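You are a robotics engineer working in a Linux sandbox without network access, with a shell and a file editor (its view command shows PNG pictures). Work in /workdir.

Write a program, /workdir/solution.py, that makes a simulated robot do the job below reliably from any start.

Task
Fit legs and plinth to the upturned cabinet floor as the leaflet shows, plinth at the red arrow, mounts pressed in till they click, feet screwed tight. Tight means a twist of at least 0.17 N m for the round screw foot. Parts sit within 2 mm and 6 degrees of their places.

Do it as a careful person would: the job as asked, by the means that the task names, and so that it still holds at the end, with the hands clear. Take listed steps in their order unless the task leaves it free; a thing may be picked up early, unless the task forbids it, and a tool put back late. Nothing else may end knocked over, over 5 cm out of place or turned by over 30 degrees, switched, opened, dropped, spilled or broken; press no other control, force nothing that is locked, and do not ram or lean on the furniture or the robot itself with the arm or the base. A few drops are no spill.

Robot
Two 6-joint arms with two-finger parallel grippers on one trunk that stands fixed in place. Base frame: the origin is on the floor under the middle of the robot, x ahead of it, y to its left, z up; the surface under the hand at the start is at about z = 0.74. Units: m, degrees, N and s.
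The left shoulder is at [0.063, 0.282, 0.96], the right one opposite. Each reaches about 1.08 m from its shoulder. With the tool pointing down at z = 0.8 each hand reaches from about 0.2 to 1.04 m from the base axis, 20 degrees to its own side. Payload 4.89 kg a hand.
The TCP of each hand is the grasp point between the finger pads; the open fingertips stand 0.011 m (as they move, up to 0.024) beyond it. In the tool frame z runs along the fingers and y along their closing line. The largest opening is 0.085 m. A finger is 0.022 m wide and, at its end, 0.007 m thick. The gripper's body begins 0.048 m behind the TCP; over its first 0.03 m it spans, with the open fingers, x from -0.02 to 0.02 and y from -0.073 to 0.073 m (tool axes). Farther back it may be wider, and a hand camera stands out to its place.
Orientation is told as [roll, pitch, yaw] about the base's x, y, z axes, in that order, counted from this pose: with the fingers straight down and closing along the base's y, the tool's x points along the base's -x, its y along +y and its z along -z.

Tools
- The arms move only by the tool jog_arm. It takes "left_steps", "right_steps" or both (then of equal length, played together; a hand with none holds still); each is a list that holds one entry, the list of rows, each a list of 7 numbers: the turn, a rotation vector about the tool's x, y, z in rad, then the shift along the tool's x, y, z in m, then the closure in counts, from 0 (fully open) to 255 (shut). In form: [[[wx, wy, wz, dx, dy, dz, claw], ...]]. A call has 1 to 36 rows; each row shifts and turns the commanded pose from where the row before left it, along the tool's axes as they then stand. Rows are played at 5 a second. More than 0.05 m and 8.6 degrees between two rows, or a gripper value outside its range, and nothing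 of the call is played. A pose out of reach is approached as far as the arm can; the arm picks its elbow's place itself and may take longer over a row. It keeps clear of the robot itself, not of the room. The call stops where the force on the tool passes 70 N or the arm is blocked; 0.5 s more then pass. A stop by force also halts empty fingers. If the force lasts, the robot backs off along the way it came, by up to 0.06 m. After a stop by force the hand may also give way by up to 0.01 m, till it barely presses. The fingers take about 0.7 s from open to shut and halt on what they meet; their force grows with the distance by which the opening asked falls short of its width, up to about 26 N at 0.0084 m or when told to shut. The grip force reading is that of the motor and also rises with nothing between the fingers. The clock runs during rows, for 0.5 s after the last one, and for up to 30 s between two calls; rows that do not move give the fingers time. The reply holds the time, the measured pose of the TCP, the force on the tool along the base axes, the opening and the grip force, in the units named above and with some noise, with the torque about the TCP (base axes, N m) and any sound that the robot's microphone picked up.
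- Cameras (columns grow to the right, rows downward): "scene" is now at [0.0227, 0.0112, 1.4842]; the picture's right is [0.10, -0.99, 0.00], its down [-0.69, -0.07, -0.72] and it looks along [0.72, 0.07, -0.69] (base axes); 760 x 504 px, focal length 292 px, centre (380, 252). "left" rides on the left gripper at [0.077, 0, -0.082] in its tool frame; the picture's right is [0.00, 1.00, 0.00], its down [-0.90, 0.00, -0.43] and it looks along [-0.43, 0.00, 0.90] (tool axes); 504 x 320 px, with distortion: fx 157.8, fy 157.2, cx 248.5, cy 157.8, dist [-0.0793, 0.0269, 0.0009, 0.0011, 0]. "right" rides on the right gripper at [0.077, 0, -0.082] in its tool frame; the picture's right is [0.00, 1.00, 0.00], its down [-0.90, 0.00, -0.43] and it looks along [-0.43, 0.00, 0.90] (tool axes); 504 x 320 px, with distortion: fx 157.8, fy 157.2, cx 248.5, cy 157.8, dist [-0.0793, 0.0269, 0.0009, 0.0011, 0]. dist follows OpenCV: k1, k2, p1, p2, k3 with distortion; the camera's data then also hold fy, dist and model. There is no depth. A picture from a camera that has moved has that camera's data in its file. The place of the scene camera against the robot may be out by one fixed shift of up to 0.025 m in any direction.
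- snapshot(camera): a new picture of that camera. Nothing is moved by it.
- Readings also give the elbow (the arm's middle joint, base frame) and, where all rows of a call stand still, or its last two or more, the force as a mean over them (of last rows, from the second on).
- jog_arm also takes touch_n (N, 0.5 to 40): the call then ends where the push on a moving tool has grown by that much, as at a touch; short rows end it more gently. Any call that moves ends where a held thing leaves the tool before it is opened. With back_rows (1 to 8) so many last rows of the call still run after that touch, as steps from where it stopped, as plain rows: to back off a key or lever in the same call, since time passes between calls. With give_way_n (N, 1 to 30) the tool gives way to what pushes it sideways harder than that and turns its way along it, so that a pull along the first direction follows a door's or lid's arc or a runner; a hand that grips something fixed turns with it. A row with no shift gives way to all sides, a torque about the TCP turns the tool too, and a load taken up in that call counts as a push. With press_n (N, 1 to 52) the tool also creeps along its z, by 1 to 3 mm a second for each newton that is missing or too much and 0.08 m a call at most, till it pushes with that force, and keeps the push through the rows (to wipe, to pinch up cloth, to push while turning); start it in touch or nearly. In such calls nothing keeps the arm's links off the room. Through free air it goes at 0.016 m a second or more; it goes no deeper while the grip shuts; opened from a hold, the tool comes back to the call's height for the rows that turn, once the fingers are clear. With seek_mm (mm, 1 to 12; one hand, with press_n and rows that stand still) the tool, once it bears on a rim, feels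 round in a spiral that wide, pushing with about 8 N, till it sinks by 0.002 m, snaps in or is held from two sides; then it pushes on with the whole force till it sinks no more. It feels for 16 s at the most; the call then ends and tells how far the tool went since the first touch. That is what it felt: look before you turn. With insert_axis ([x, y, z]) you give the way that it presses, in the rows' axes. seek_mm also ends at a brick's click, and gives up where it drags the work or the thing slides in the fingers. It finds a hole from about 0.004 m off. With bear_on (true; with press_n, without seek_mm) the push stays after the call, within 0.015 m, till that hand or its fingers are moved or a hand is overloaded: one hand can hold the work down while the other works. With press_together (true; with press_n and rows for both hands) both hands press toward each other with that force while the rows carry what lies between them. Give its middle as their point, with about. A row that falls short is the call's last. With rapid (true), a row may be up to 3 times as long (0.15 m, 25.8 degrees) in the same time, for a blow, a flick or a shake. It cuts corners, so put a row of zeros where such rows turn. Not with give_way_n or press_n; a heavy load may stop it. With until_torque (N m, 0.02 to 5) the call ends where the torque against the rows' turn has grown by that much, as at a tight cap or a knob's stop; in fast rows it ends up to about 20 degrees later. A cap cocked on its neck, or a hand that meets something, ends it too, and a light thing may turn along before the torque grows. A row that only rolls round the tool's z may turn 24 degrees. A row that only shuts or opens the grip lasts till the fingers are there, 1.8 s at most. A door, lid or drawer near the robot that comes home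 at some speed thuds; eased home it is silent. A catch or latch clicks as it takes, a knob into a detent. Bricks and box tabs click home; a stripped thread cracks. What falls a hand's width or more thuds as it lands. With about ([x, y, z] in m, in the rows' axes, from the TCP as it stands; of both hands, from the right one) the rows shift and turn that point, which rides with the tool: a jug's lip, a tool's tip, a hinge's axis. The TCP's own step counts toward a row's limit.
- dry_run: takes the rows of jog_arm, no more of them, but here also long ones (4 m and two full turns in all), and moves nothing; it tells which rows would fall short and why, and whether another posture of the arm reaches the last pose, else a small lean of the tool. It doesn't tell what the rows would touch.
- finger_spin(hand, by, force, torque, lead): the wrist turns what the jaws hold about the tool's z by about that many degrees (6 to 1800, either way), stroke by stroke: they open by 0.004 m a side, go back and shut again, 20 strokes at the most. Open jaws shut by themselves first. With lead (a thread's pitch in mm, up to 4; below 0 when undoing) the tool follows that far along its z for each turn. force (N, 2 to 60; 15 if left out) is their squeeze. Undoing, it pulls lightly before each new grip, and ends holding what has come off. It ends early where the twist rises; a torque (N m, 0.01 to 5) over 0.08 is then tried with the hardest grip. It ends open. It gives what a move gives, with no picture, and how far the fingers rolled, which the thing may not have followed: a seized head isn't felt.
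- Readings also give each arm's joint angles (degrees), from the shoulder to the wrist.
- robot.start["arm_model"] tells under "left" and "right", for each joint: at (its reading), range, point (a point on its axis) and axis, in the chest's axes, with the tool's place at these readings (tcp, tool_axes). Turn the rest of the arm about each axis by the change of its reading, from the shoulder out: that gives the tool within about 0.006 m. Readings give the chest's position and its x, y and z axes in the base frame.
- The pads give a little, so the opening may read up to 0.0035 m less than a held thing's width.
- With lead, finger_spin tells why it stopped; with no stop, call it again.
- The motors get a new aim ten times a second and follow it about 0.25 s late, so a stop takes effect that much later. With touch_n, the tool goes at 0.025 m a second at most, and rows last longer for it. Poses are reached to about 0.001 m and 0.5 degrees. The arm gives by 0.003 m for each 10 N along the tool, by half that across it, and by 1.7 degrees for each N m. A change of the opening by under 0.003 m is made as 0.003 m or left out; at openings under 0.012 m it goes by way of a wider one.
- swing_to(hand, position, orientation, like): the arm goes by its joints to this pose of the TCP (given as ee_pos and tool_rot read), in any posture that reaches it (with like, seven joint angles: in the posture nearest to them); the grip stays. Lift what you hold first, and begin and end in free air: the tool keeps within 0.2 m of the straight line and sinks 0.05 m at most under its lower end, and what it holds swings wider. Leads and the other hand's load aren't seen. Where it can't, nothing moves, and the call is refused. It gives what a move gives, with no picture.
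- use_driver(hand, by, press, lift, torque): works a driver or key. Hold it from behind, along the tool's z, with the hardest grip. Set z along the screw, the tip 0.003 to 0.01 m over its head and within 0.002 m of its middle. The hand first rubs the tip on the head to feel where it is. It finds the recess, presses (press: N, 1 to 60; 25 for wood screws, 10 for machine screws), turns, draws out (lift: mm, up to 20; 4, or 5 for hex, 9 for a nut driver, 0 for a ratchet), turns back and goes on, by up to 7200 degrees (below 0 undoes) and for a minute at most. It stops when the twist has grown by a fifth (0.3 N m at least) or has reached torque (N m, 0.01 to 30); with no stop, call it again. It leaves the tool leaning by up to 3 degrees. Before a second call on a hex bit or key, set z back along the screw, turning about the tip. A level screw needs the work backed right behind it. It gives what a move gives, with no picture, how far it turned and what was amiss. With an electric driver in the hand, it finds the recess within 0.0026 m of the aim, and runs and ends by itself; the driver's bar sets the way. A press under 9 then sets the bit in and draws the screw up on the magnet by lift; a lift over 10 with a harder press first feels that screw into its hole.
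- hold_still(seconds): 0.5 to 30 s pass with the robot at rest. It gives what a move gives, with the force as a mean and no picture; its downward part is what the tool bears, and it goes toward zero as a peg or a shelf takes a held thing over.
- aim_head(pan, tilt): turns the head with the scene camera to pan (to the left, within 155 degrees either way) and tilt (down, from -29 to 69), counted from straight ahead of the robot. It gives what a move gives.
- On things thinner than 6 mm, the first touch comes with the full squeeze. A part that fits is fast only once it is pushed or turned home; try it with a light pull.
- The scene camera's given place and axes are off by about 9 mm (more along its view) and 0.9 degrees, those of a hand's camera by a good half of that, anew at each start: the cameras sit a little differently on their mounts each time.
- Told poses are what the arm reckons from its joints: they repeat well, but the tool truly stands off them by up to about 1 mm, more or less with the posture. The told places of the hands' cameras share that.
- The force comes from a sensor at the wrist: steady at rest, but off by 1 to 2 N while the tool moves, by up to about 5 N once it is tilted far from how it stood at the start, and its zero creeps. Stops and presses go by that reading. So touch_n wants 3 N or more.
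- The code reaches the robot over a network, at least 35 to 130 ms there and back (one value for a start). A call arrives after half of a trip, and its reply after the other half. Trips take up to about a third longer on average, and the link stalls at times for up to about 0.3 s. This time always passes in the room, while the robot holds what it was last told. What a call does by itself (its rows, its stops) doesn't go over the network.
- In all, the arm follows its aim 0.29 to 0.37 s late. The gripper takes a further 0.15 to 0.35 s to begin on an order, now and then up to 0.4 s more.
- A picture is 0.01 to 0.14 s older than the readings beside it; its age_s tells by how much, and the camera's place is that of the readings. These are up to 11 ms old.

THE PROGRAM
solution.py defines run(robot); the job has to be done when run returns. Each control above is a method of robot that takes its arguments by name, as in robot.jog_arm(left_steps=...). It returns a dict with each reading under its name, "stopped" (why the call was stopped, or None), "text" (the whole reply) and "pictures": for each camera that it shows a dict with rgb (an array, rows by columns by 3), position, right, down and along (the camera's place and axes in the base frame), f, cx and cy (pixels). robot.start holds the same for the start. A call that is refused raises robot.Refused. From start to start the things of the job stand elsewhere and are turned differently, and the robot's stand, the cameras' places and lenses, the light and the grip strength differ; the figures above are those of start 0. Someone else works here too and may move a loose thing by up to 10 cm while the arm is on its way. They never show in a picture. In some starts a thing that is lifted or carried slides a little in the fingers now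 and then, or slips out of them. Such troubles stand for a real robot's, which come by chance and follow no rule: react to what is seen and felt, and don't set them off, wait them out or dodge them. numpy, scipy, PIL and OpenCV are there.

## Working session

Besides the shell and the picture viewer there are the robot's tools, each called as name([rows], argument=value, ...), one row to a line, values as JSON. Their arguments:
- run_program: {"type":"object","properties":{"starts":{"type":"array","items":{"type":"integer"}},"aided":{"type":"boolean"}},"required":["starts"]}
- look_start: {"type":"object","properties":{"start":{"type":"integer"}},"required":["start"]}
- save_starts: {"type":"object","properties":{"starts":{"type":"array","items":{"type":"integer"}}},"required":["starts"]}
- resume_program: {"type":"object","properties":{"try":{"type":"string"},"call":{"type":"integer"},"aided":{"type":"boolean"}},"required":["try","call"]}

Start 0 reads:
t: 0.0
left_ee_pos: [0.5879, 0.2959, 1.013]
left_tool_rot: [0.0, -0.1, 0.0]
left_contact_force: [0.0, 0.0, 0.0]
left_torque: [0.0, 0.0, 0.0]
left_finger_gap: 0.0851
left_grip_force: 0.1
left_joint angles: [-1.1, 7.3, 0.0, 101.6, 108.9, 90.0, -1.1]
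left_elbow: [0.1141, 0.4139, 1.3819]
right_ee_pos: [0.6505, -0.2587, 0.9875]
right_tool_rot: [0.0, 0.0, -0.1]
right_contact_force: [0.0, 0.0, 0.0]
right_torque: [0.0, 0.0, 0.0]
right_finger_gap: 0.0851
right_grip_force: 0.1
right_joint angles: [2.6, 17.7, 0.0, 92.5, 110.2, 90.0, 2.7]
right_elbow: [0.1889, -0.4071, 1.3652]
chest position: [0.0002, 0.0001, 0.9601]
chest axes: [[1.0, -0.0002, 0.0], [0.0002, 1.0, 0.0], [0.0, 0.0, 1.0]]
head pan, tilt: [5.9, 44.0]
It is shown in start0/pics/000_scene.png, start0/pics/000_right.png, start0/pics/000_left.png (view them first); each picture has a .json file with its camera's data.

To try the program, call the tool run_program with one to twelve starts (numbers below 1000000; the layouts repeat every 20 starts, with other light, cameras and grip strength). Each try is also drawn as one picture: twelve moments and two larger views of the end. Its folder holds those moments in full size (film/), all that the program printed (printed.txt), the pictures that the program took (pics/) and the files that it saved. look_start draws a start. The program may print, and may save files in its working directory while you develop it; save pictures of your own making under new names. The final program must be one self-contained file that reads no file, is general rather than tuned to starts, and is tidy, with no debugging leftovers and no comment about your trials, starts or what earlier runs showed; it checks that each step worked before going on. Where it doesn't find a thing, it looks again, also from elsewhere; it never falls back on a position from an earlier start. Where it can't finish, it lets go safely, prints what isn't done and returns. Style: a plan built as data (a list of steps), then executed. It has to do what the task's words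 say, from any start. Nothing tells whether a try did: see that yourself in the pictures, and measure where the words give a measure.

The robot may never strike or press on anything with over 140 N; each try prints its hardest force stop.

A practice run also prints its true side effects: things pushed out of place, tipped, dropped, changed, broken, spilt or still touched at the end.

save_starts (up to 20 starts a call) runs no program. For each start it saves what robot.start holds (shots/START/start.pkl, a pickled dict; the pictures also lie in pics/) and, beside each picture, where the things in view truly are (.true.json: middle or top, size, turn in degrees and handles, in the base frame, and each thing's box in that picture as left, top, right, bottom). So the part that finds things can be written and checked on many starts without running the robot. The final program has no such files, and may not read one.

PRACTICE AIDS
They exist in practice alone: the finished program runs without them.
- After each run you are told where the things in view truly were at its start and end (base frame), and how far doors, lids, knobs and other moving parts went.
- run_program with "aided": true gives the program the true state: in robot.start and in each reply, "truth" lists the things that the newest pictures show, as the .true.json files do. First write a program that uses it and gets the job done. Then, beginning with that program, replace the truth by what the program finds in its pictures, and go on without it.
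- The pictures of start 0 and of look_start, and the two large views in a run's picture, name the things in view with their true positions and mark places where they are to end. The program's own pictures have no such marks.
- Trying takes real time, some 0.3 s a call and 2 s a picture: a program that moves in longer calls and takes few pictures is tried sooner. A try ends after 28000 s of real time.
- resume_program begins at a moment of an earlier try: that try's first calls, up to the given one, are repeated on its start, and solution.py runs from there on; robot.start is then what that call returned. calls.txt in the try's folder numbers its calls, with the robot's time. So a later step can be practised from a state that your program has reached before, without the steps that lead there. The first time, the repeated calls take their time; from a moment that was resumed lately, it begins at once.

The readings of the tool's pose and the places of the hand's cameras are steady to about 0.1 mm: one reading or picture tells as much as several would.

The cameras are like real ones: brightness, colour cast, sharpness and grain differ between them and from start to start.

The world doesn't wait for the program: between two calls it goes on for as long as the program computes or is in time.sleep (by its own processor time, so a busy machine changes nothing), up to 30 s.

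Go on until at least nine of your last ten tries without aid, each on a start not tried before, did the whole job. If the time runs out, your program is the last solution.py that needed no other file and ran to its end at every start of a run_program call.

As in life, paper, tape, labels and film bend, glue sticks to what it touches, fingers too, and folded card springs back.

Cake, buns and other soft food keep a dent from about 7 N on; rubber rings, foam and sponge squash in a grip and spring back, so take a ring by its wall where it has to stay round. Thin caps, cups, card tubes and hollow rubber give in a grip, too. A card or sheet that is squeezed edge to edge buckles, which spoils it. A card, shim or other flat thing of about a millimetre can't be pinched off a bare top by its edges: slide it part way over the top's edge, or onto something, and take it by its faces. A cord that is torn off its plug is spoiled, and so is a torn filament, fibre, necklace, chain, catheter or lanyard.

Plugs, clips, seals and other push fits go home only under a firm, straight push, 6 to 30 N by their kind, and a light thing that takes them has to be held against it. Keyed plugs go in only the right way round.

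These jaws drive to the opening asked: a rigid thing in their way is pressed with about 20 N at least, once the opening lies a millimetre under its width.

```bash
cd /workdir; ls -laR . | head -50; cat start0/pics/*.json; nproc; free -g; python3 -V
```

```text
.:
total 16
drwxr-xr-x  4 agent agent 4096 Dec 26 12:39 .
drwxr-xr-x 22 root  root  4096 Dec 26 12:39 ..
drwxr-xr-x  2 agent agent 4096 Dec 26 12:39 pics
drwxr-xr-x  3 agent agent 4096 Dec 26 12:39 start0

./pics:
total 8
drwxr-xr-x 2 agent agent 4096 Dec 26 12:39 .
drwxr-xr-x 4 agent agent 4096 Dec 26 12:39 ..

./start0:
total 12
drwxr-xr-x 3 agent agent 4096 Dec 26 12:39 .
drwxr-xr-x 4 agent agent 4096 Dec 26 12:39 ..
drwxr-xr-x 2 agent agent 4096 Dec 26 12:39 pics

./start0/pics:
total 1180
drwxr-xr-x 2 agent agent   4096 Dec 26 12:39 .
drwxr-xr-x 3 agent agent   4096 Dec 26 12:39 ..
-rw-r--r-- 1 agent agent    272 Jan  1  1970 000_left.json
-rw-r--r-- 1 agent agent 276046 Jan  1  1970 000_left.png
-rw-r--r-- 1 agent agent    275 Jan  1  1970 000_right.json
-rw-r--r-- 1 agent agent 224533 Jan  1  1970 000_right.png
-rw-r--r-- 1 agent agent    198 Jan  1  1970 000_scene.json
-rw-r--r-- 1 agent agent 683246 Jan  1  1970 000_scene.png
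{"position": [0.512, 0.2973, 1.0946], "right": [-0.0015, 1.0, -0.0019], "down": [0.902, 0.0021, 0.4318], "along": [0.4318, -0.0011, -0.902], "f": 157.8, "cx": 248.5, "cy": 157.8, "fy": 157.2, "dist": [-0.0793, 0.0269, 0.0009, 0.0011, 0], "model": "radial", "age_s": 0.041}{"position": [0.5737, -0.2591, 1.0696], "right": [-0.0006, 1.0, -0.0011], "down": [0.9025, 0.001, 0.4307], "along": [0.4307, -0.0008, -0.9024], "f": 157.8, "cx": 248.5, "cy": 157.8, "fy": 157.2, "dist": [-0.0793, 0.0269, 0.0009, 0.0011, 0], "model": "radial", "age_s": 0.027}{"position": [0.0227, 0.0112, 1.4842], "right": [0.1019, -0.9948, 0.0], "down": [-0.6909, -0.0708, -0.7194], "along": [0.7157, 0.0733, -0.6945], "f": 291.8, "cx": 380.0, "cy": 252.0, "age_s": 0.032}2
               total        used        free      shared  buff/cache   available
Mem:               3           0           3           0           0           3
Swap:              0           0           0
Python 3.13.15
```

View /workdir/start0/pics/000_scene.png

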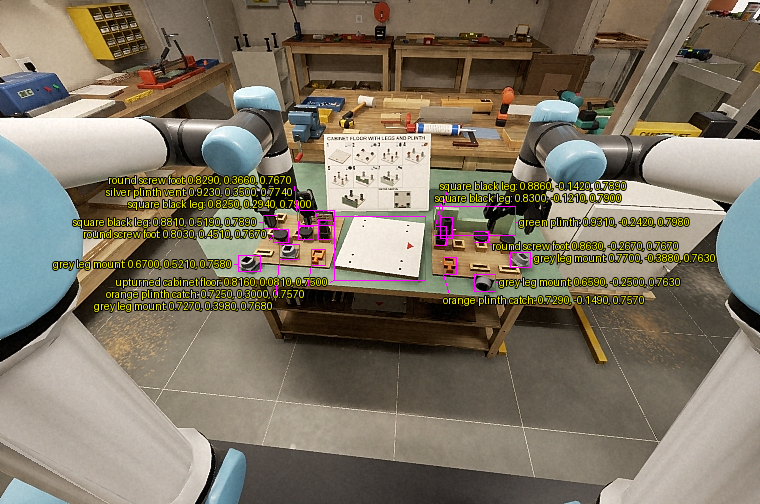

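View /workdir/start0/pics/000_left.png

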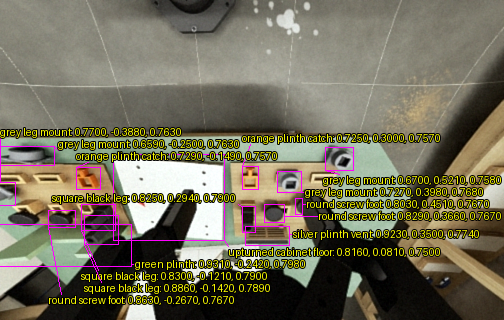

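View /workdir/start0/pics/000_right.png

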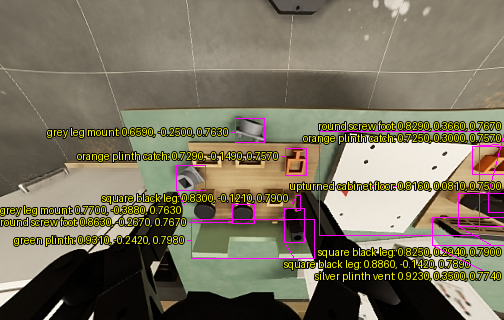

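save_starts(starts=[0,1,2,3,4,5,6,7,8,9,10,11,12,13,14,15,16,17,18,19])

```text
shots/0: start.pkl, pics/000_scene.true.json, pics/000_right.true.json, pics/000_left.true.json
shots/1: start.pkl, pics/000_scene.true.json, pics/000_right.true.json, pics/000_left.true.json
shots/2: start.pkl, pics/000_scene.true.json, pics/000_right.true.json, pics/000_left.true.json
shots/3: start.pkl, pics/000_scene.true.json, pics/000_right.true.json, pics/000_left.true.json
shots/4: start.pkl, pics/000_scene.true.json, pics/000_right.true.json, pics/000_left.true.json
shots/5: start.pkl, pics/000_scene.true.json, pics/000_right.true.json, pics/000_left.true.json
shots/6: start.pkl, pics/000_scene.true.json, pics/000_right.true.json, pics/000_left.true.json
shots/7: start.pkl, pics/000_scene.true.json, pics/000_right.true.json, pics/000_left.true.json
shots/8: start.pkl, pics/000_scene.true.json, pics/000_right.true.json, pics/000_left.true.json
shots/9: start.pkl, pics/000_scene.true.json, pics/000_right.true.json, pics/000_left.true.json
shots/10: start.pkl, pics/000_scene.true.json, pics/000_right.true.json, pics/000_left.true.json
shots/11: start.pkl, pics/000_scene.true.json, pics/000_right.true.json, pics/000_left.true.json
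shots/12: start.pkl, pics/000_scene.true.json, pics/000_right.true.json, pics/000_left.true.json
shots/13: start.pkl, pics/000_scene.true.json, pics/000_right.true.json, pics/000_left.true.json
shots/14: start.pkl, pics/000_scene.true.json, pics/000_right.true.json, pics/000_left.true.json
shots/15: start.pkl, pics/000_scene.true.json, pics/000_right.true.json, pics/000_left.true.json
shots/16: start.pkl, pics/000_scene.true.json, pics/000_right.true.json, pics/000_left.true.json
shots/17: start.pkl, pics/000_scene.true.json, pics/000_right.true.json, pics/000_left.true.json
shots/18: start.pkl, pics/000_scene.true.json, pics/000_right.true.json, pics/000_left.true.json
shots/19: start.pkl, pics/000_scene.true.json, pics/000_right.true.json, pics/000_left.true.json
```

look_start(start=1)

```text
t: 0.0
left_ee_pos: [0.516, 0.2187, 1.0388]
left_tool_rot: [0.0, 0.0, 0.0]
left_contact_force: [0.0, 0.0, 0.0]
left_torque: [0.0, 0.0, 0.0]
left_finger_gap: 0.0852
left_grip_force: 0.1
left_joint angles: [8.2, 0.3, 0.0, 105.1, 105.4, 90.0, 8.2]
left_elbow: [0.0611, 0.413, 1.3851]
right_ee_pos: [0.6578, -0.2738, 0.9944]
right_tool_rot: [0.0, 0.0, 0.0]
right_contact_force: [0.0, 0.0, 0.0]
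right_torque: [0.0, 0.0, 0.0]
right_finger_gap: 0.0852
right_grip_force: 0.1
right_joint angles: [1.2, 17.8, 0.0, 91.2, 109.1, 90.0, 1.1]
right_elbow: [0.19, -0.41, 1.3649]
chest position: [-0.0, 0.0001, 0.9599]
chest axes: [[1.0, -0.0002, 0.0], [0.0002, 1.0, 0.0], [0.0, 0.0, 1.0]]
head pan, tilt: [4.9, 47.2]
pictures: runs/002_start1/pics/000_scene.png, runs/002_start1/pics/000_right.png, runs/002_start1/pics/000_left.png
```

```bash
cd /workdir; ls -R shots/0 runs; cat shots/0/pics/000_scene.true.json; echo; python3 -c "
import pickle
d=pickle.load(open('shots/0/start.pkl','rb'))
for k,v in d.items():
    if k!='pictures': print(k, repr(v))
for k,v in d['pictures'].items(): print(k,{a:b for a,b in v.items() if a!='rgb'})
"
```

```text
runs:
002_start1

runs/002_start1:
pics

runs/002_start1/pics:
000_left.json
000_left.png
000_right.json
000_right.png
000_scene.json
000_scene.png

shots/0:
pics
start.pkl

shots/0/pics:
000_left.json
000_left.png
000_left.true.json
000_right.json
000_right.png
000_right.true.json
000_scene.json
000_scene.png
000_scene.true.json
{"time_s": 0.0, "things": [{"name": "upturned cabinet floor", "centre": [0.816, 0.081, 0.75], "size": [0.28, 0.28, 0.02], "yaw": -5.0, "tilt": 0, "foot_top_z": [0.74, 0.76], "box": [334, 216, 425, 280]}, {"name": "square black leg", "centre": [0.825, 0.294, 0.79], "size": [0.034, 0.034, 0.081], "yaw": -90.0, "tilt": 0, "foot_top_z": [0.75, 0.831], "box": [318, 220, 331, 239]}, {"name": "square black leg", "centre": [0.83, -0.121, 0.79], "size": [0.034, 0.034, 0.081], "yaw": -91.0, "tilt": 0, "foot_top_z": [0.75, 0.831], "box": [435, 226, 446, 245]}, {"name": "square black leg", "centre": [0.881, 0.519, 0.789], "size": [0.034, 0.034, 0.081], "yaw": 179.0, "tilt": 0, "foot_top_z": [0.749, 0.83], "box": [263, 215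, 277, 228]}, {"name": "square black leg", "centre": [0.886, -0.142, 0.789], "size": [0.034, 0.034, 0.081], "yaw": 10.0, "tilt": 0, "foot_top_z": [0.749, 0.83], "box": [440, 217, 452, 238]}, {"name": "orange plinth catch", "centre": [0.725, 0.3, 0.757], "size": [0.039, 0.059, 0.016], "yaw": -90.0, "tilt": 0, "foot_top_z": [0.749, 0.765], "box": [311, 249, 325, 265]}, {"name": "orange plinth catch", "centre": [0.729, -0.149, 0.757], "size": [0.039, 0.059, 0.016], "yaw": -91.0, "tilt": 0, "foot_top_z": [0.749, 0.765], "box": [443, 257, 456, 274]}, {"name": "green plinth", "centre": [0.931, -0.242, 0.798], "size": [0.28, 0.025, 0.098], "yaw": -91.0, "tilt": 0, "foot_top_z": [0.749, 0.847], "box": [433, 206, 515, 235]}, {"name": "silver plinth vent", "centre": [0.923, 0.35, 0.774], "size": [0.13, 0.022, 0.05], "yaw": -90.0, "tilt": 0, "foot_top_z": [0.749, 0.799], "box": [299, 210, 334, 225]}, {"name": "grey leg mount", "centre": [0.67, 0.521, 0.758], "size": [0.056, 0.046, 0.037], "yaw": -106.0, "tilt": 0, "foot_top_z": [0.74, 0.777], "box": [238, 255, 260, 271]}, {"name": "grey leg mount", "centre": [0.727, 0.398, 0.768], "size": [0.056, 0.046, 0.037], "yaw": -90.0, "tilt": 0, "foot_top_z": [0.75, 0.787], "box": [279, 244, 299, 259]}, {"name": "grey leg mount", "centre": [0.659, -0.25, 0.763], "size": [0.056, 0.046, 0.037], "yaw": -107.0, "tilt": 96, "foot_top_z": [0.738, 0.788], "box": [474, 274, 495, 291]}, {"name": "grey leg mount", "centre": [0.77, -0.388, 0.763], "size": [0.056, 0.046, 0.037], "yaw": 123.0, "tilt": 15, "foot_top_z": [0.737, 0.79], "box": [510, 252, 530, 267]}, {"name": "round screw foot", "centre": [0.803, 0.451, 0.767], "size": [0.051, 0.051, 0.036], "yaw": -50.0, "tilt": 2, "foot_top_z": [0.748, 0.787], "box": [273, 229, 288, 242]}, {"name": "round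 screw foot", "centre": [0.829, 0.366, 0.767], "size": [0.051, 0.051, 0.036], "yaw": 141.0, "tilt": 3, "foot_top_z": [0.747, 0.788], "box": [298, 226, 313, 239]}, {"name": "round screw foot", "centre": [0.863, -0.267, 0.767], "size": [0.051, 0.051, 0.036], "yaw": 134.0, "tilt": 2, "foot_top_z": [0.748, 0.787], "box": [473, 231, 488, 242]}]}
stopped None
text 't: 0.0\nleft_ee_pos: [0.5879, 0.2959, 1.013]\nleft_tool_rot: [0.0, -0.1, 0.0]\nleft_contact_force: [0.0, 0.0, 0.0]\nleft_torque: [0.0, 0.0, 0.0]\nleft_finger_gap: 0.0851\nleft_grip_force: 0.1\nleft_joint angles: [-1.1, 7.3, 0.0, 101.6, 108.9, 90.0, -1.1]\nleft_elbow: [0.1141, 0.4139, 1.3819]\nright_ee_pos: [0.6505, -0.2587, 0.9875]\nright_tool_rot: [0.0, 0.0, -0.1]\nright_contact_force: [0.0, 0.0, 0.0]\nright_torque: [0.0, 0.0, 0.0]\nright_finger_gap: 0.0851\nright_grip_force: 0.1\nright_joint angles: [2.6, 17.7, 0.0, 92.5, 110.2, 90.0, 2.7]\nright_elbow: [0.1889, -0.4071, 1.3652]\nchest position: [0.0002, 0.0001, 0.9601]\nchest axes: [[1.0, -0.0002, 0.0], [0.0002, 1.0, 0.0], [0.0, 0.0, 1.0]]\nhead pan, tilt: [5.9, 44.0]'
t 0.0
left_ee_pos [0.5879, 0.2959, 1.013]
left_tool_rot [0.0, -0.1, 0.0]
left_contact_force [0.0, 0.0, 0.0]
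left_torque [0.0, 0.0, 0.0]
left_finger_gap 0.0851
left_grip_force 0.1
left_joint angles [-1.1, 7.3, 0.0, 101.6, 108.9, 90.0, -1.1]
left_elbow [0.1141, 0.4139, 1.3819]
right_ee_pos [0.6505, -0.2587, 0.9875]
right_tool_rot [0.0, 0.0, -0.1]
right_contact_force [0.0, 0.0, 0.0]
right_torque [0.0, 0.0, 0.0]
right_finger_gap 0.0851
right_grip_force 0.1
right_joint angles [2.6, 17.7, 0.0, 92.5, 110.2, 90.0, 2.7]
right_elbow [0.1889, -0.4071, 1.3652]
chest position [0.0002, 0.0001, 0.9601]
chest axes [[1.0, -0.0002, 0.0], [0.0002, 1.0, 0.0], [0.0, 0.0, 1.0]]
head pan, tilt [5.9, 44.0]
arm_model {'left': {'at': [-1.13, 7.29, 0.0, 101.57, 108.94, 89.97, -1.12], 'range': [[-170.0, 170.0], [-95.0, 112.0], [0.0, 0.0], [2.0, 164.0], [-66.0, 273.0], [-170.0, 170.0], [-175.0, 175.0]], 'point': [[0.06, 0.42, 0.0], [0.0627, 0.282, 0.0], [0.0627, 0.282, 0.0], [0.114, 0.4141, 0.4216], [0.4849, 0.4213, 0.2949], [0.4874, 0.2944, 0.2949], [0.5876, 0.2963, 0.195]], 'axis': [[0.0, 0.0, -1.0], [-0.0196, 0.9998, 0.0], [0.0, 0.0, 0.0], [-0.0196, 0.9998, 0.0], [0.0196, -0.9998, 0.0], [0.9998, 0.0196, 0.0015], [-0.0015, 0.0005, 1.0]], 'slides': [False, False, False, False, False, False, False], 'tcp': [0.5878, 0.2962, 0.053], 'tool_axes': [[-1.0, -0.0001, -0.0015], [-0.0001, 1.0, -0.0005], [0.0015, -0.0005, -1.0]]}, 'right': {'at': [2.61, 17.72, 0.0, 92.45, 110.2, 89.98, 2.68], 'range': [[-170.0, 170.0], [-95.0, 112.0], [0.0, 0.0], [2.0, 164.0], [-66.0, 273.0], [-170.0, 170.0], [-175.0, 175.0]], 'point': [[0.06, -0.42, 0.0], [0.0537, -0.2821, 0.0], [0.0537, -0.2821, 0.0], [0.1889, -0.4071, 0.4048], [0.5565, -0.3903, 0.2696], [0.5507, -0.2635, 0.2696], [0.6506, -0.2589, 0.1697]], 'axis': [[0.0, 0.0, 1.0], [-0.0456, 0.999, 0.0], [0.0, 0.0, 0.0], [-0.0456, 0.999, 0.0], [0.0456, -0.999, 0.0], [-0.999, -0.0456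, -0.0004], [0.0004, 0.0003, -1.0]], 'slides': [False, False, False, False, False, False, False], 'tcp': [0.6507, -0.2588, 0.0276], 'tool_axes': [[-1.0, 0.0011, -0.0004], [0.0011, 1.0, 0.0003], [0.0004, 0.0003, -1.0]]}}
scene {'position': array([0.0227, 0.0112, 1.4842]), 'right': array([ 0.1019, -0.9948,  0.    ]), 'down': array([-0.6909, -0.0708, -0.7194]), 'along': array([ 0.7157,  0.0733, -0.6945]), 'f': 291.8, 'cx': 380.0, 'cy': 252.0, 'age_s': 0.032}
right {'position': array([ 0.5737, -0.2591,  1.0696]), 'right': array([-6.0e-04,  1.0e+00, -1.1e-03]), 'down': array([0.9025, 0.001 , 0.4307]), 'along': array([ 4.307e-01, -8.000e-04, -9.024e-01]), 'f': 157.8, 'cx': 248.5, 'cy': 157.8, 'fy': 157.2, 'dist': array([-0.0793,  0.0269,  0.0009,  0.0011,  0.    ]), 'model': 'radial', 'age_s': 0.027}
left {'position': array([0.512 , 0.2973, 1.0946]), 'right': array([-0.0015,  1.    , -0.0019]), 'down': array([0.902 , 0.0021, 0.4318]), 'along': array([ 0.4318, -0.0011, -0.902 ]), 'f': 157.8, 'cx': 248.5, 'cy': 157.8, 'fy': 157.2, 'dist': array([-0.0793,  0.0269,  0.0009,  0.0011,  0.    ]), 'model': 'radial', 'age_s': 0.041}
```

View /workdir/runs/002_start1/pics/000_scene.png

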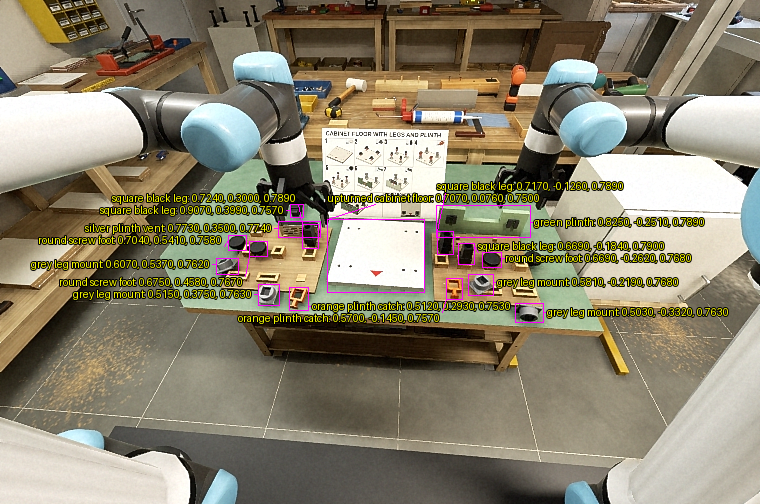

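```bash
cd /workdir; python3 -c "
import json
for s in range(20):
    seen={}
    for c in ['scene','left','right']:
        for t in json.load(open(f'shots/{s}/pics/000_{c}.true.json'))['things']:
            seen[(t['name'],tuple(t['centre']))]=t
    print('== start',s,len(seen))
    for k in sorted(seen):
        t=seen[k]; print('  %-24s'%t['name'],t['centre'],'yaw',t['yaw'],'tilt',t['tilt'],t['foot_top_z'], {a:b for a,b in t.items() if a not in('name','centre','yaw','tilt','foot_top_z','box','size')} or '', t['size'] if s in (1,) else '')
" > all.txt; head -200 all.txt
```

```text
== start 0 16
  green plinth             [0.931, -0.242, 0.798] yaw -91.0 tilt 0 [0.749, 0.847]  
  grey leg mount           [0.659, -0.25, 0.763] yaw -107.0 tilt 96 [0.738, 0.788]  
  grey leg mount           [0.67, 0.521, 0.758] yaw -106.0 tilt 0 [0.74, 0.777]  
  grey leg mount           [0.727, 0.398, 0.768] yaw -90.0 tilt 0 [0.75, 0.787]  
  grey leg mount           [0.77, -0.388, 0.763] yaw 123.0 tilt 15 [0.737, 0.79]  
  orange plinth catch      [0.725, 0.3, 0.757] yaw -90.0 tilt 0 [0.749, 0.765]  
  orange plinth catch      [0.729, -0.149, 0.757] yaw -91.0 tilt 0 [0.749, 0.765]  
  round screw foot         [0.803, 0.451, 0.767] yaw -50.0 tilt 2 [0.748, 0.787]  
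  round screw foot         [0.829, 0.366, 0.767] yaw 141.0 tilt 3 [0.747, 0.788]  
  round screw foot         [0.863, -0.267, 0.767] yaw 134.0 tilt 2 [0.748, 0.787]  
  silver plinth vent       [0.923, 0.35, 0.774] yaw -90.0 tilt 0 [0.749, 0.799]  
  square black leg         [0.825, 0.294, 0.79] yaw -90.0 tilt 0 [0.75, 0.831]  
  square black leg         [0.83, -0.121, 0.79] yaw -91.0 tilt 0 [0.75, 0.831]  
  square black leg         [0.881, 0.519, 0.789] yaw 179.0 tilt 0 [0.749, 0.83]  
  square black leg         [0.886, -0.142, 0.789] yaw 10.0 tilt 0 [0.749, 0.83]  
  upturned cabinet floor   [0.816, 0.081, 0.75] yaw -5.0 tilt 0 [0.74, 0.76]  
== start 1 16
  green plinth             [0.825, -0.251, 0.789] yaw 87.0 tilt 0 [0.74, 0.838]  [0.28, 0.025, 0.098]
  grey leg mount           [0.503, -0.332, 0.763] yaw -100.0 tilt 96 [0.738, 0.788]  [0.056, 0.046, 0.037]
  grey leg mount           [0.515, 0.375, 0.763] yaw 176.0 tilt 13 [0.738, 0.788]  [0.056, 0.046, 0.037]
  grey leg mount           [0.581, -0.219, 0.768] yaw -56.0 tilt 0 [0.75, 0.787]  [0.056, 0.046, 0.037]
  grey leg mount           [0.607, 0.537, 0.762] yaw 105.0 tilt 27 [0.73, 0.795]  [0.056, 0.046, 0.037]
  orange plinth catch      [0.512, 0.293, 0.753] yaw -98.0 tilt 10 [0.74, 0.766]  [0.039, 0.059, 0.016]
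  orange plinth catch      [0.57, -0.145, 0.757] yaw -90.0 tilt 0 [0.749, 0.765]  [0.039, 0.059, 0.016]
  round screw foot         [0.669, -0.262, 0.768] yaw -90.0 tilt 0 [0.75, 0.786]  [0.051, 0.051, 0.036]
  round screw foot         [0.675, 0.458, 0.767] yaw -74.0 tilt 3 [0.748, 0.787]  [0.051, 0.051, 0.036]
  round screw foot         [0.704, 0.541, 0.758] yaw 69.0 tilt 0 [0.74, 0.776]  [0.051, 0.051, 0.036]
  silver plinth vent       [0.773, 0.35, 0.774] yaw -90.0 tilt 0 [0.749, 0.799]  [0.13, 0.022, 0.05]
  square black leg         [0.669, -0.184, 0.79] yaw -90.0 tilt 0 [0.75, 0.831]  [0.034, 0.034, 0.081]
  square black leg         [0.717, -0.126, 0.789] yaw -161.0 tilt 0 [0.749, 0.83]  [0.034, 0.034, 0.081]
  square black leg         [0.724, 0.3, 0.789] yaw 85.0 tilt 0 [0.749, 0.83]  [0.034, 0.034, 0.081]
  square black leg         [0.907, 0.399, 0.757] yaw -169.0 tilt 90 [0.74, 0.774]  [0.034, 0.034, 0.081]
  upturned cabinet floor   [0.707, 0.076, 0.75] yaw -91.0 tilt 0 [0.74, 0.76]  [0.28, 0.28, 0.02]
== start 2 16
  green plinth             [0.936, -0.362, 0.796] yaw -36.0 tilt 3 [0.74, 0.852]  
  grey leg mount           [0.608, 0.375, 0.763] yaw -90.0 tilt 96 [0.738, 0.788]  
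  grey leg mount           [0.659, -0.442, 0.768] yaw -93.0 tilt 0 [0.75, 0.787]  
  grey leg mount           [0.664, -0.349, 0.768] yaw -93.0 tilt 0 [0.75, 0.787]  
  grey leg mount           [0.714, 0.305, 0.768] yaw -7.0 tilt 1 [0.749, 0.787]  
  orange plinth catch      [0.64, 0.218, 0.757] yaw 8.0 tilt 0 [0.749, 0.765]  
  orange plinth catch      [0.668, -0.249, 0.757] yaw -93.0 tilt 0 [0.749, 0.765]  
  round screw foot         [0.745, 0.445, 0.758] yaw -25.0 tilt 0 [0.74, 0.776]  
  round screw foot         [0.761, -0.37, 0.768] yaw -93.0 tilt 0 [0.75, 0.786]  
  round screw foot         [0.861, 0.264, 0.767] yaw -31.0 tilt 0 [0.749, 0.785]  
  silver plinth vent       [0.921, 0.475, 0.751] yaw 163.0 tilt 90 [0.74, 0.762]  
  square black leg         [0.766, -0.292, 0.79] yaw -93.0 tilt 0 [0.75, 0.831]  
  square black leg         [0.77, -0.224, 0.79] yaw -93.0 tilt 0 [0.75, 0.831]  
  square black leg         [0.775, 0.194, 0.79] yaw -90.0 tilt 0 [0.75, 0.831]  
  square black leg         [0.872, 0.359, 0.79] yaw 106.0 tilt 2 [0.749, 0.831]  
  upturned cabinet floor   [0.747, -0.013, 0.75] yaw 177.0 tilt 0 [0.74, 0.76]  
== start 3 16
  green plinth             [0.966, -0.34, 0.798] yaw -91.0 tilt 0 [0.749, 0.847]  
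  grey leg mount           [0.702, -0.46, 0.763] yaw 89.0 tilt 96 [0.738, 0.788]  
  grey leg mount           [0.758, 0.377, 0.768] yaw -85.0 tilt 0 [0.75, 0.787]  
  grey leg mount           [0.766, 0.286, 0.768] yaw -85.0 tilt 0 [0.75, 0.787]  
  grey leg mount           [0.813, -0.327, 0.767] yaw -90.0 tilt 29 [0.739, 0.794]  
  orange plinth catch      [0.737, 0.198, 0.757] yaw 166.0 tilt 0 [0.749, 0.765]  
  orange plinth catch      [0.766, -0.245, 0.757] yaw -91.0 tilt 0 [0.749, 0.765]  
  round screw foot         [0.84, 0.41, 0.767] yaw -86.0 tilt 4 [0.748, 0.787]  
  round screw foot         [0.858, 0.262, 0.767] yaw 57.0 tilt 3 [0.747, 0.788]  
  round screw foot         [0.898, -0.383, 0.767] yaw 56.0 tilt 2 [0.748, 0.787]  
  silver plinth vent       [1.001, 0.276, 0.774] yaw 31.0 tilt 0 [0.749, 0.799]  
  square black leg         [0.866, -0.217, 0.79] yaw -91.0 tilt 0 [0.75, 0.831]  
  square black leg         [0.872, 0.191, 0.79] yaw -85.0 tilt 0 [0.75, 0.831]  
  square black leg         [0.902, -0.273, 0.79] yaw 63.0 tilt 2 [0.749, 0.831]  
  square black leg         [1.069, 0.418, 0.757] yaw 2.0 tilt 90 [0.74, 0.774]  
  upturned cabinet floor   [0.876, -0.03, 0.75] yaw -89.0 tilt 0 [0.74, 0.76]  
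== start 4 16
  green plinth             [0.817, -0.344, 0.798] yaw -90.0 tilt 0 [0.749, 0.847]  
  grey leg mount           [0.571, 0.278, 0.763] yaw 127.0 tilt 53 [0.733, 0.792]  
  grey leg mount           [0.605, -0.305, 0.767] yaw 12.0 tilt 29 [0.739, 0.794]  
  grey leg mount           [0.652, -0.457, 0.768] yaw 24.0 tilt 1 [0.749, 0.787]  
  grey leg mount           [0.674, 0.367, 0.767] yaw -89.0 tilt 29 [0.739, 0.794]  
  orange plinth catch      [0.581, 0.204, 0.756] yaw -84.0 tilt 15 [0.74, 0.772]  
  orange plinth catch      [0.615, -0.253, 0.757] yaw -90.0 tilt 0 [0.749, 0.765]  
  round screw foot         [0.714, -0.37, 0.768] yaw -90.0 tilt 0 [0.75, 0.786]  
  round screw foot         [0.754, 0.287, 0.767] yaw 146.0 tilt 3 [0.747, 0.788]  
  round screw foot         [0.772, 0.397, 0.767] yaw 172.0 tilt 0 [0.749, 0.785]  
  silver plinth vent       [0.88, 0.314, 0.772] yaw 157.0 tilt 7 [0.74, 0.804]  
  square black leg         [0.715, -0.292, 0.79] yaw -90.0 tilt 0 [0.75, 0.831]  
  square black leg         [0.715, -0.224, 0.79] yaw -90.0 tilt 0 [0.75, 0.831]  
  square black leg         [0.725, 0.194, 0.79] yaw -90.0 tilt 0 [0.75, 0.831]  
  square black leg         [0.946, 0.414, 0.757] yaw 110.0 tilt 90 [0.74, 0.774]  
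  upturned cabinet floor   [0.748, -0.025, 0.75] yaw -95.0 tilt 0 [0.74, 0.76]  
== start 5 16
  green plinth             [0.825, -0.287, 0.798] yaw -89.0 tilt 0 [0.749, 0.847]  
  grey leg mount           [0.582, 0.371, 0.763] yaw 162.0 tilt 27 [0.73, 0.795]  
  grey leg mount           [0.586, 0.482, 0.763] yaw 72.0 tilt 53 [0.733, 0.792]  
  grey leg mount           [0.624, -0.299, 0.768] yaw -89.0 tilt 0 [0.75, 0.787]  
  grey leg mount           [0.625, -0.393, 0.768] yaw -89.0 tilt 0 [0.75, 0.787]  
  orange plinth catch      [0.602, 0.277, 0.757] yaw -71.0 tilt 0 [0.749, 0.765]  
  orange plinth catch      [0.621, -0.199, 0.757] yaw -89.0 tilt 0 [0.749, 0.765]  
  round screw foot         [0.682, 0.46, 0.767] yaw 149.0 tilt 0 [0.749, 0.785]  
  round screw foot         [0.693, -0.252, 0.767] yaw 175.0 tilt 0 [0.749, 0.785]  
  round screw foot         [0.761, 0.241, 0.767] yaw -150.0 tilt 0 [0.749, 0.785]  
  silver plinth vent       [0.876, 0.353, 0.772] yaw -42.0 tilt 8 [0.74, 0.805]  
  square black leg         [0.682, 0.272, 0.789] yaw 148.0 tilt 0 [0.749, 0.83]  
  square black leg         [0.721, -0.168, 0.79] yaw -89.0 tilt 0 [0.75, 0.831]  
  square black leg         [0.759, -0.233, 0.79] yaw -68.0 tilt 2 [0.749, 0.831]  
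  square black leg         [0.934, 0.497, 0.757] yaw 176.0 tilt 90 [0.74, 0.774]  
  upturned cabinet floor   [0.734, 0.028, 0.75] yaw -89.0 tilt 0 [0.74, 0.76]  
== start 6 16
  green plinth             [0.799, -0.176, 0.798] yaw -87.0 tilt 0 [0.749, 0.847]  
  grey leg mount           [0.573, 0.448, 0.763] yaw -179.0 tilt 14 [0.738, 0.788]  
  grey leg mount           [0.599, 0.604, 0.758] yaw -176.0 tilt 29 [0.73, 0.785]  
  grey leg mount           [0.6, -0.197, 0.768] yaw -87.0 tilt 0 [0.75, 0.787]  
  grey leg mount           [0.605, -0.291, 0.768] yaw -87.0 tilt 0 [0.75, 0.787]  
  orange plinth catch      [0.593, -0.097, 0.757] yaw -87.0 tilt 0 [0.749, 0.765]  
  orange plinth catch      [0.625, 0.35, 0.757] yaw -90.0 tilt 0 [0.749, 0.765]  
  round screw foot         [0.697, 0.44, 0.767] yaw -4.0 tilt 3 [0.748, 0.787]  
  round screw foot         [0.698, -0.208, 0.768] yaw -87.0 tilt 0 [0.75, 0.786]  
  round screw foot         [0.725, 0.538, 0.768] yaw -90.0 tilt 0 [0.75, 0.786]  
  silver plinth vent       [0.871, 0.401, 0.773] yaw 38.0 tilt 8 [0.74, 0.806]  
  square black leg         [0.694, -0.13, 0.79] yaw -87.0 tilt 0 [0.75, 0.831]  
  square black leg         [0.725, -0.066, 0.79] yaw -177.0 tilt 3 [0.749, 0.831]  
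  square black leg         [0.725, 0.344, 0.79] yaw -90.0 tilt 0 [0.75, 0.831]  
  square black leg         [0.822, 0.496, 0.789] yaw 151.0 tilt 0 [0.749, 0.83]  
  upturned cabinet floor   [0.735, 0.13, 0.75] yaw -90.0 tilt 0 [0.74, 0.76]  
== start 7 16
  green plinth             [0.83, -0.339, 0.798] yaw -94.0 tilt 0 [0.749, 0.847]  
  grey leg mount           [0.569, 0.302, 0.763] yaw -156.0 tilt 15 [0.736, 0.79]  
  grey leg mount           [0.572, 0.416, 0.762] yaw 53.0 tilt 27 [0.73, 0.795]  
  grey leg mount           [0.63, -0.356, 0.768] yaw 94.0 tilt 0 [0.75, 0.787]  
  grey leg mount           [0.647, -0.456, 0.767] yaw -116.0 tilt 29 [0.739, 0.794]  
  orange plinth catch      [0.572, 0.211, 0.754] yaw -69.0 tilt 12 [0.739, 0.769]  
  orange plinth catch      [0.606, -0.289, 0.757] yaw 81.0 tilt 0 [0.749, 0.765]  
  round screw foot         [0.694, 0.419, 0.767] yaw -72.0 tilt 2 [0.748, 0.787]  
  round screw foot         [0.695, 0.323, 0.767] yaw 25.0 tilt 3 [0.748, 0.787]  
  round screw foot         [0.726, -0.358, 0.768] yaw -94.0 tilt 0 [0.75, 0.786]  
  silver plinth vent       [0.895, 0.299, 0.751] yaw -95.0 tilt 90 [0.74, 0.762]  
  square black leg         [0.68, 0.215, 0.789] yaw -71.0 tilt 0 [0.749, 0.83]  
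  square black leg         [0.731, -0.281, 0.79] yaw -94.0 tilt 0 [0.75, 0.831]  
  square black leg         [0.735, -0.213, 0.79] yaw -94.0 tilt 0 [0.75, 0.831]  
  square black leg         [0.775, 0.321, 0.789] yaw 14.0 tilt 0 [0.749, 0.83]  
  upturned cabinet floor   [0.735, -0.02, 0.75] yaw -90.0 tilt 0 [0.74, 0.76]  
== start 8 16
  green plinth             [0.869, -0.341, 0.798] yaw -90.0 tilt 0 [0.749, 0.847]  
  grey leg mount           [0.614, 0.282, 0.758] yaw 1.0 tilt 0 [0.74, 0.777]  
  grey leg mount           [0.619, 0.384, 0.758] yaw -85.0 tilt 29 [0.73, 0.785]  
  grey leg mount           [0.668, -0.444, 0.768] yaw -90.0 tilt 0 [0.75, 0.787]  
  grey leg mount           [0.669, -0.35, 0.768] yaw -90.0 tilt 0 [0.75, 0.787]  
  orange plinth catch      [0.667, -0.25, 0.757] yaw -90.0 tilt 0 [0.749, 0.765]  
  orange plinth catch      [0.675, 0.2, 0.757] yaw -90.0 tilt 0 [0.749, 0.765]  
  round screw foot         [0.753, 0.448, 0.758] yaw 127.0 tilt 0 [0.74, 0.776]  
  round screw foot         [0.782, 0.35, 0.767] yaw -78.0 tilt 2 [0.748, 0.787]  
  round screw foot         [0.807, -0.363, 0.767] yaw -104.0 tilt 2 [0.748, 0.786]  
  silver plinth vent       [0.873, 0.25, 0.774] yaw -90.0 tilt 0 [0.749, 0.799]  
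  square black leg         [0.767, -0.288, 0.79] yaw -90.0 tilt 0 [0.75, 0.831]  
  square black leg         [0.767, -0.22, 0.79] yaw -90.0 tilt 0 [0.75, 0.831]  
  square black leg         [0.775, 0.194, 0.79] yaw -90.0 tilt 0 [0.75, 0.831]  
  square black leg         [1.014, 0.378, 0.757] yaw -12.0 tilt 90 [0.74, 0.774]  
  upturned cabinet floor   [0.788, -0.036, 0.75] yaw -90.0 tilt 0 [0.74, 0.76]  
== start 9 16
  green plinth             [0.847, -0.332, 0.798] yaw -87.0 tilt 0 [0.749, 0.847]  
  grey leg mount           [0.604, 0.329, 0.763] yaw -91.0 tilt 96 [0.738, 0.788]  
  grey leg mount           [0.622, 0.4, 0.758] yaw -88.0 tilt 0 [0.74, 0.777]  
  grey leg mount           [0.647, -0.355, 0.768] yaw -87.0 tilt 0 [0.75, 0.787]  
  grey leg mount           [0.653, -0.448, 0.768] yaw -87.0 tilt 0 [0.75, 0.787]  
  orange plinth catch      [0.639, -0.255, 0.757] yaw -87.0 tilt 0 [0.749, 0.765]  
  orange plinth catch      [0.675, 0.2, 0.757] yaw -90.0 tilt 0 [0.749, 0.765]  
  round screw foot         [0.746, -0.365, 0.768] yaw -87.0 tilt 0 [0.75, 0.786]  
  round screw foot         [0.807, 0.448, 0.757] yaw -30.0 tilt 52 [0.717, 0.796]  
  round screw foot         [0.808, 0.307, 0.767] yaw -7.0 tilt 3 [0.748, 0.787]  
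  silver plinth vent       [0.873, 0.25, 0.774] yaw -90.0 tilt 0 [0.749, 0.799]  
  square black leg         [0.737, -0.219, 0.79] yaw -87.0 tilt 0 [0.75, 0.831]  
  square black leg         [0.775, 0.194, 0.79] yaw -90.0 tilt 0 [0.75, 0.831]  
  square black leg         [0.782, -0.294, 0.789] yaw 104.0 tilt 0 [0.749, 0.83]  
  square black leg         [1.003, 0.333, 0.757] yaw -10.0 tilt 90 [0.74, 0.774]  
  upturned cabinet floor   [0.786, -0.029, 0.75] yaw -90.0 tilt 0 [0.74, 0.76]  
== start 10 16
  green plinth             [0.933, -0.285, 0.798] yaw -88.0 tilt 0 [0.749, 0.847]  
  grey leg mount           [0.72, 0.438, 0.768] yaw -89.0 tilt 0 [0.75, 0.787]  
  grey leg mount           [0.722, 0.346, 0.768] yaw -89.0 tilt 0 [0.75, 0.787]  
  grey leg mount           [0.733, -0.303, 0.768] yaw -88.0 tilt 0 [0.75, 0.787]  
  grey leg mount           [0.762, -0.441, 0.763] yaw 27.0 tilt 28 [0.73, 0.795]  
  orange plinth catch      [0.677, 0.246, 0.755] yaw 16.0 tilt 16 [0.74, 0.77]  
  orange plinth catch      [0.727, -0.203, 0.757] yaw -88.0 tilt 0 [0.749, 0.765]  
  round screw foot         [0.792, 0.351, 0.767] yaw 110.0 tilt 3 [0.747, 0.788]  
  round screw foot         [0.82, 0.499, 0.757] yaw -121.0 tilt 53 [0.717, 0.796]  
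  round screw foot         [0.859, -0.318, 0.767] yaw -65.0 tilt 3 [0.747, 0.788]  
  silver plinth vent       [0.94, 0.301, 0.774] yaw -21.0 tilt 0 [0.749, 0.799]  
  square black leg         [0.764, 0.244, 0.789] yaw -46.0 tilt 0 [0.749, 0.83]  
  square black leg         [0.868, -0.233, 0.79] yaw 125.0 tilt 3 [0.749, 0.831]  
  square black leg         [0.88, -0.153, 0.789] yaw 108.0 tilt 0 [0.749, 0.83]  
  square black leg         [0.915, 0.39, 0.789] yaw 1.0 tilt 0 [0.749, 0.83]  
  upturned cabinet floor   [0.835, 0.03, 0.75] yaw -90.0 tilt 0 [0.74, 0.76]  
== start 11 16
  green plinth             [0.86, -0.377, 0.798] yaw -85.0 tilt 0 [0.749, 0.847]  
  grey leg mount           [0.633, 0.331, 0.762] yaw -52.0 tilt 27 [0.73, 0.795]  
  grey leg mount           [0.643, -0.401, 0.768] yaw 171.0 tilt 2 [0.748, 0.788]  
  grey leg mount           [0.669, -0.498, 0.768] yaw -85.0 tilt 0 [0.75, 0.787]  
  grey leg mount           [0.717, 0.251, 0.767] yaw 80.0 tilt 29 [0.739, 0.794]  
  orange plinth catch      [0.629, 0.168, 0.754] yaw 0.0 tilt 21 [0.74, 0.769]  
  orange plinth catch      [0.651, -0.305, 0.757] yaw -85.0 tilt 0 [0.749, 0.765]  
  round screw foot         [0.728, -0.414, 0.767] yaw -59.0 tilt 3 [0.748, 0.787]  
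  round screw foot         [0.808, 0.315, 0.767] yaw 71.0 tilt 3 [0.748, 0.787]  
  round screw foot         [0.826, 0.234, 0.767] yaw 52.0 tilt 0 [0.749, 0.785]  
  silver plinth vent       [0.91, 0.241, 0.774] yaw -106.0 tilt 0 [0.749, 0.799]  
  square black leg         [0.723, 0.163, 0.789] yaw -83.0 tilt 0 [0.749, 0.83]  
```

```bash
cd /workdir; python3 -c "
from PIL import Image
im=Image.open('shots/1/pics/000_scene.png').crop((200,110,560,340)).resize((1800,1150),Image.LANCZOS); im.save('pics/a.png')
"
```

```text
(no output)
```

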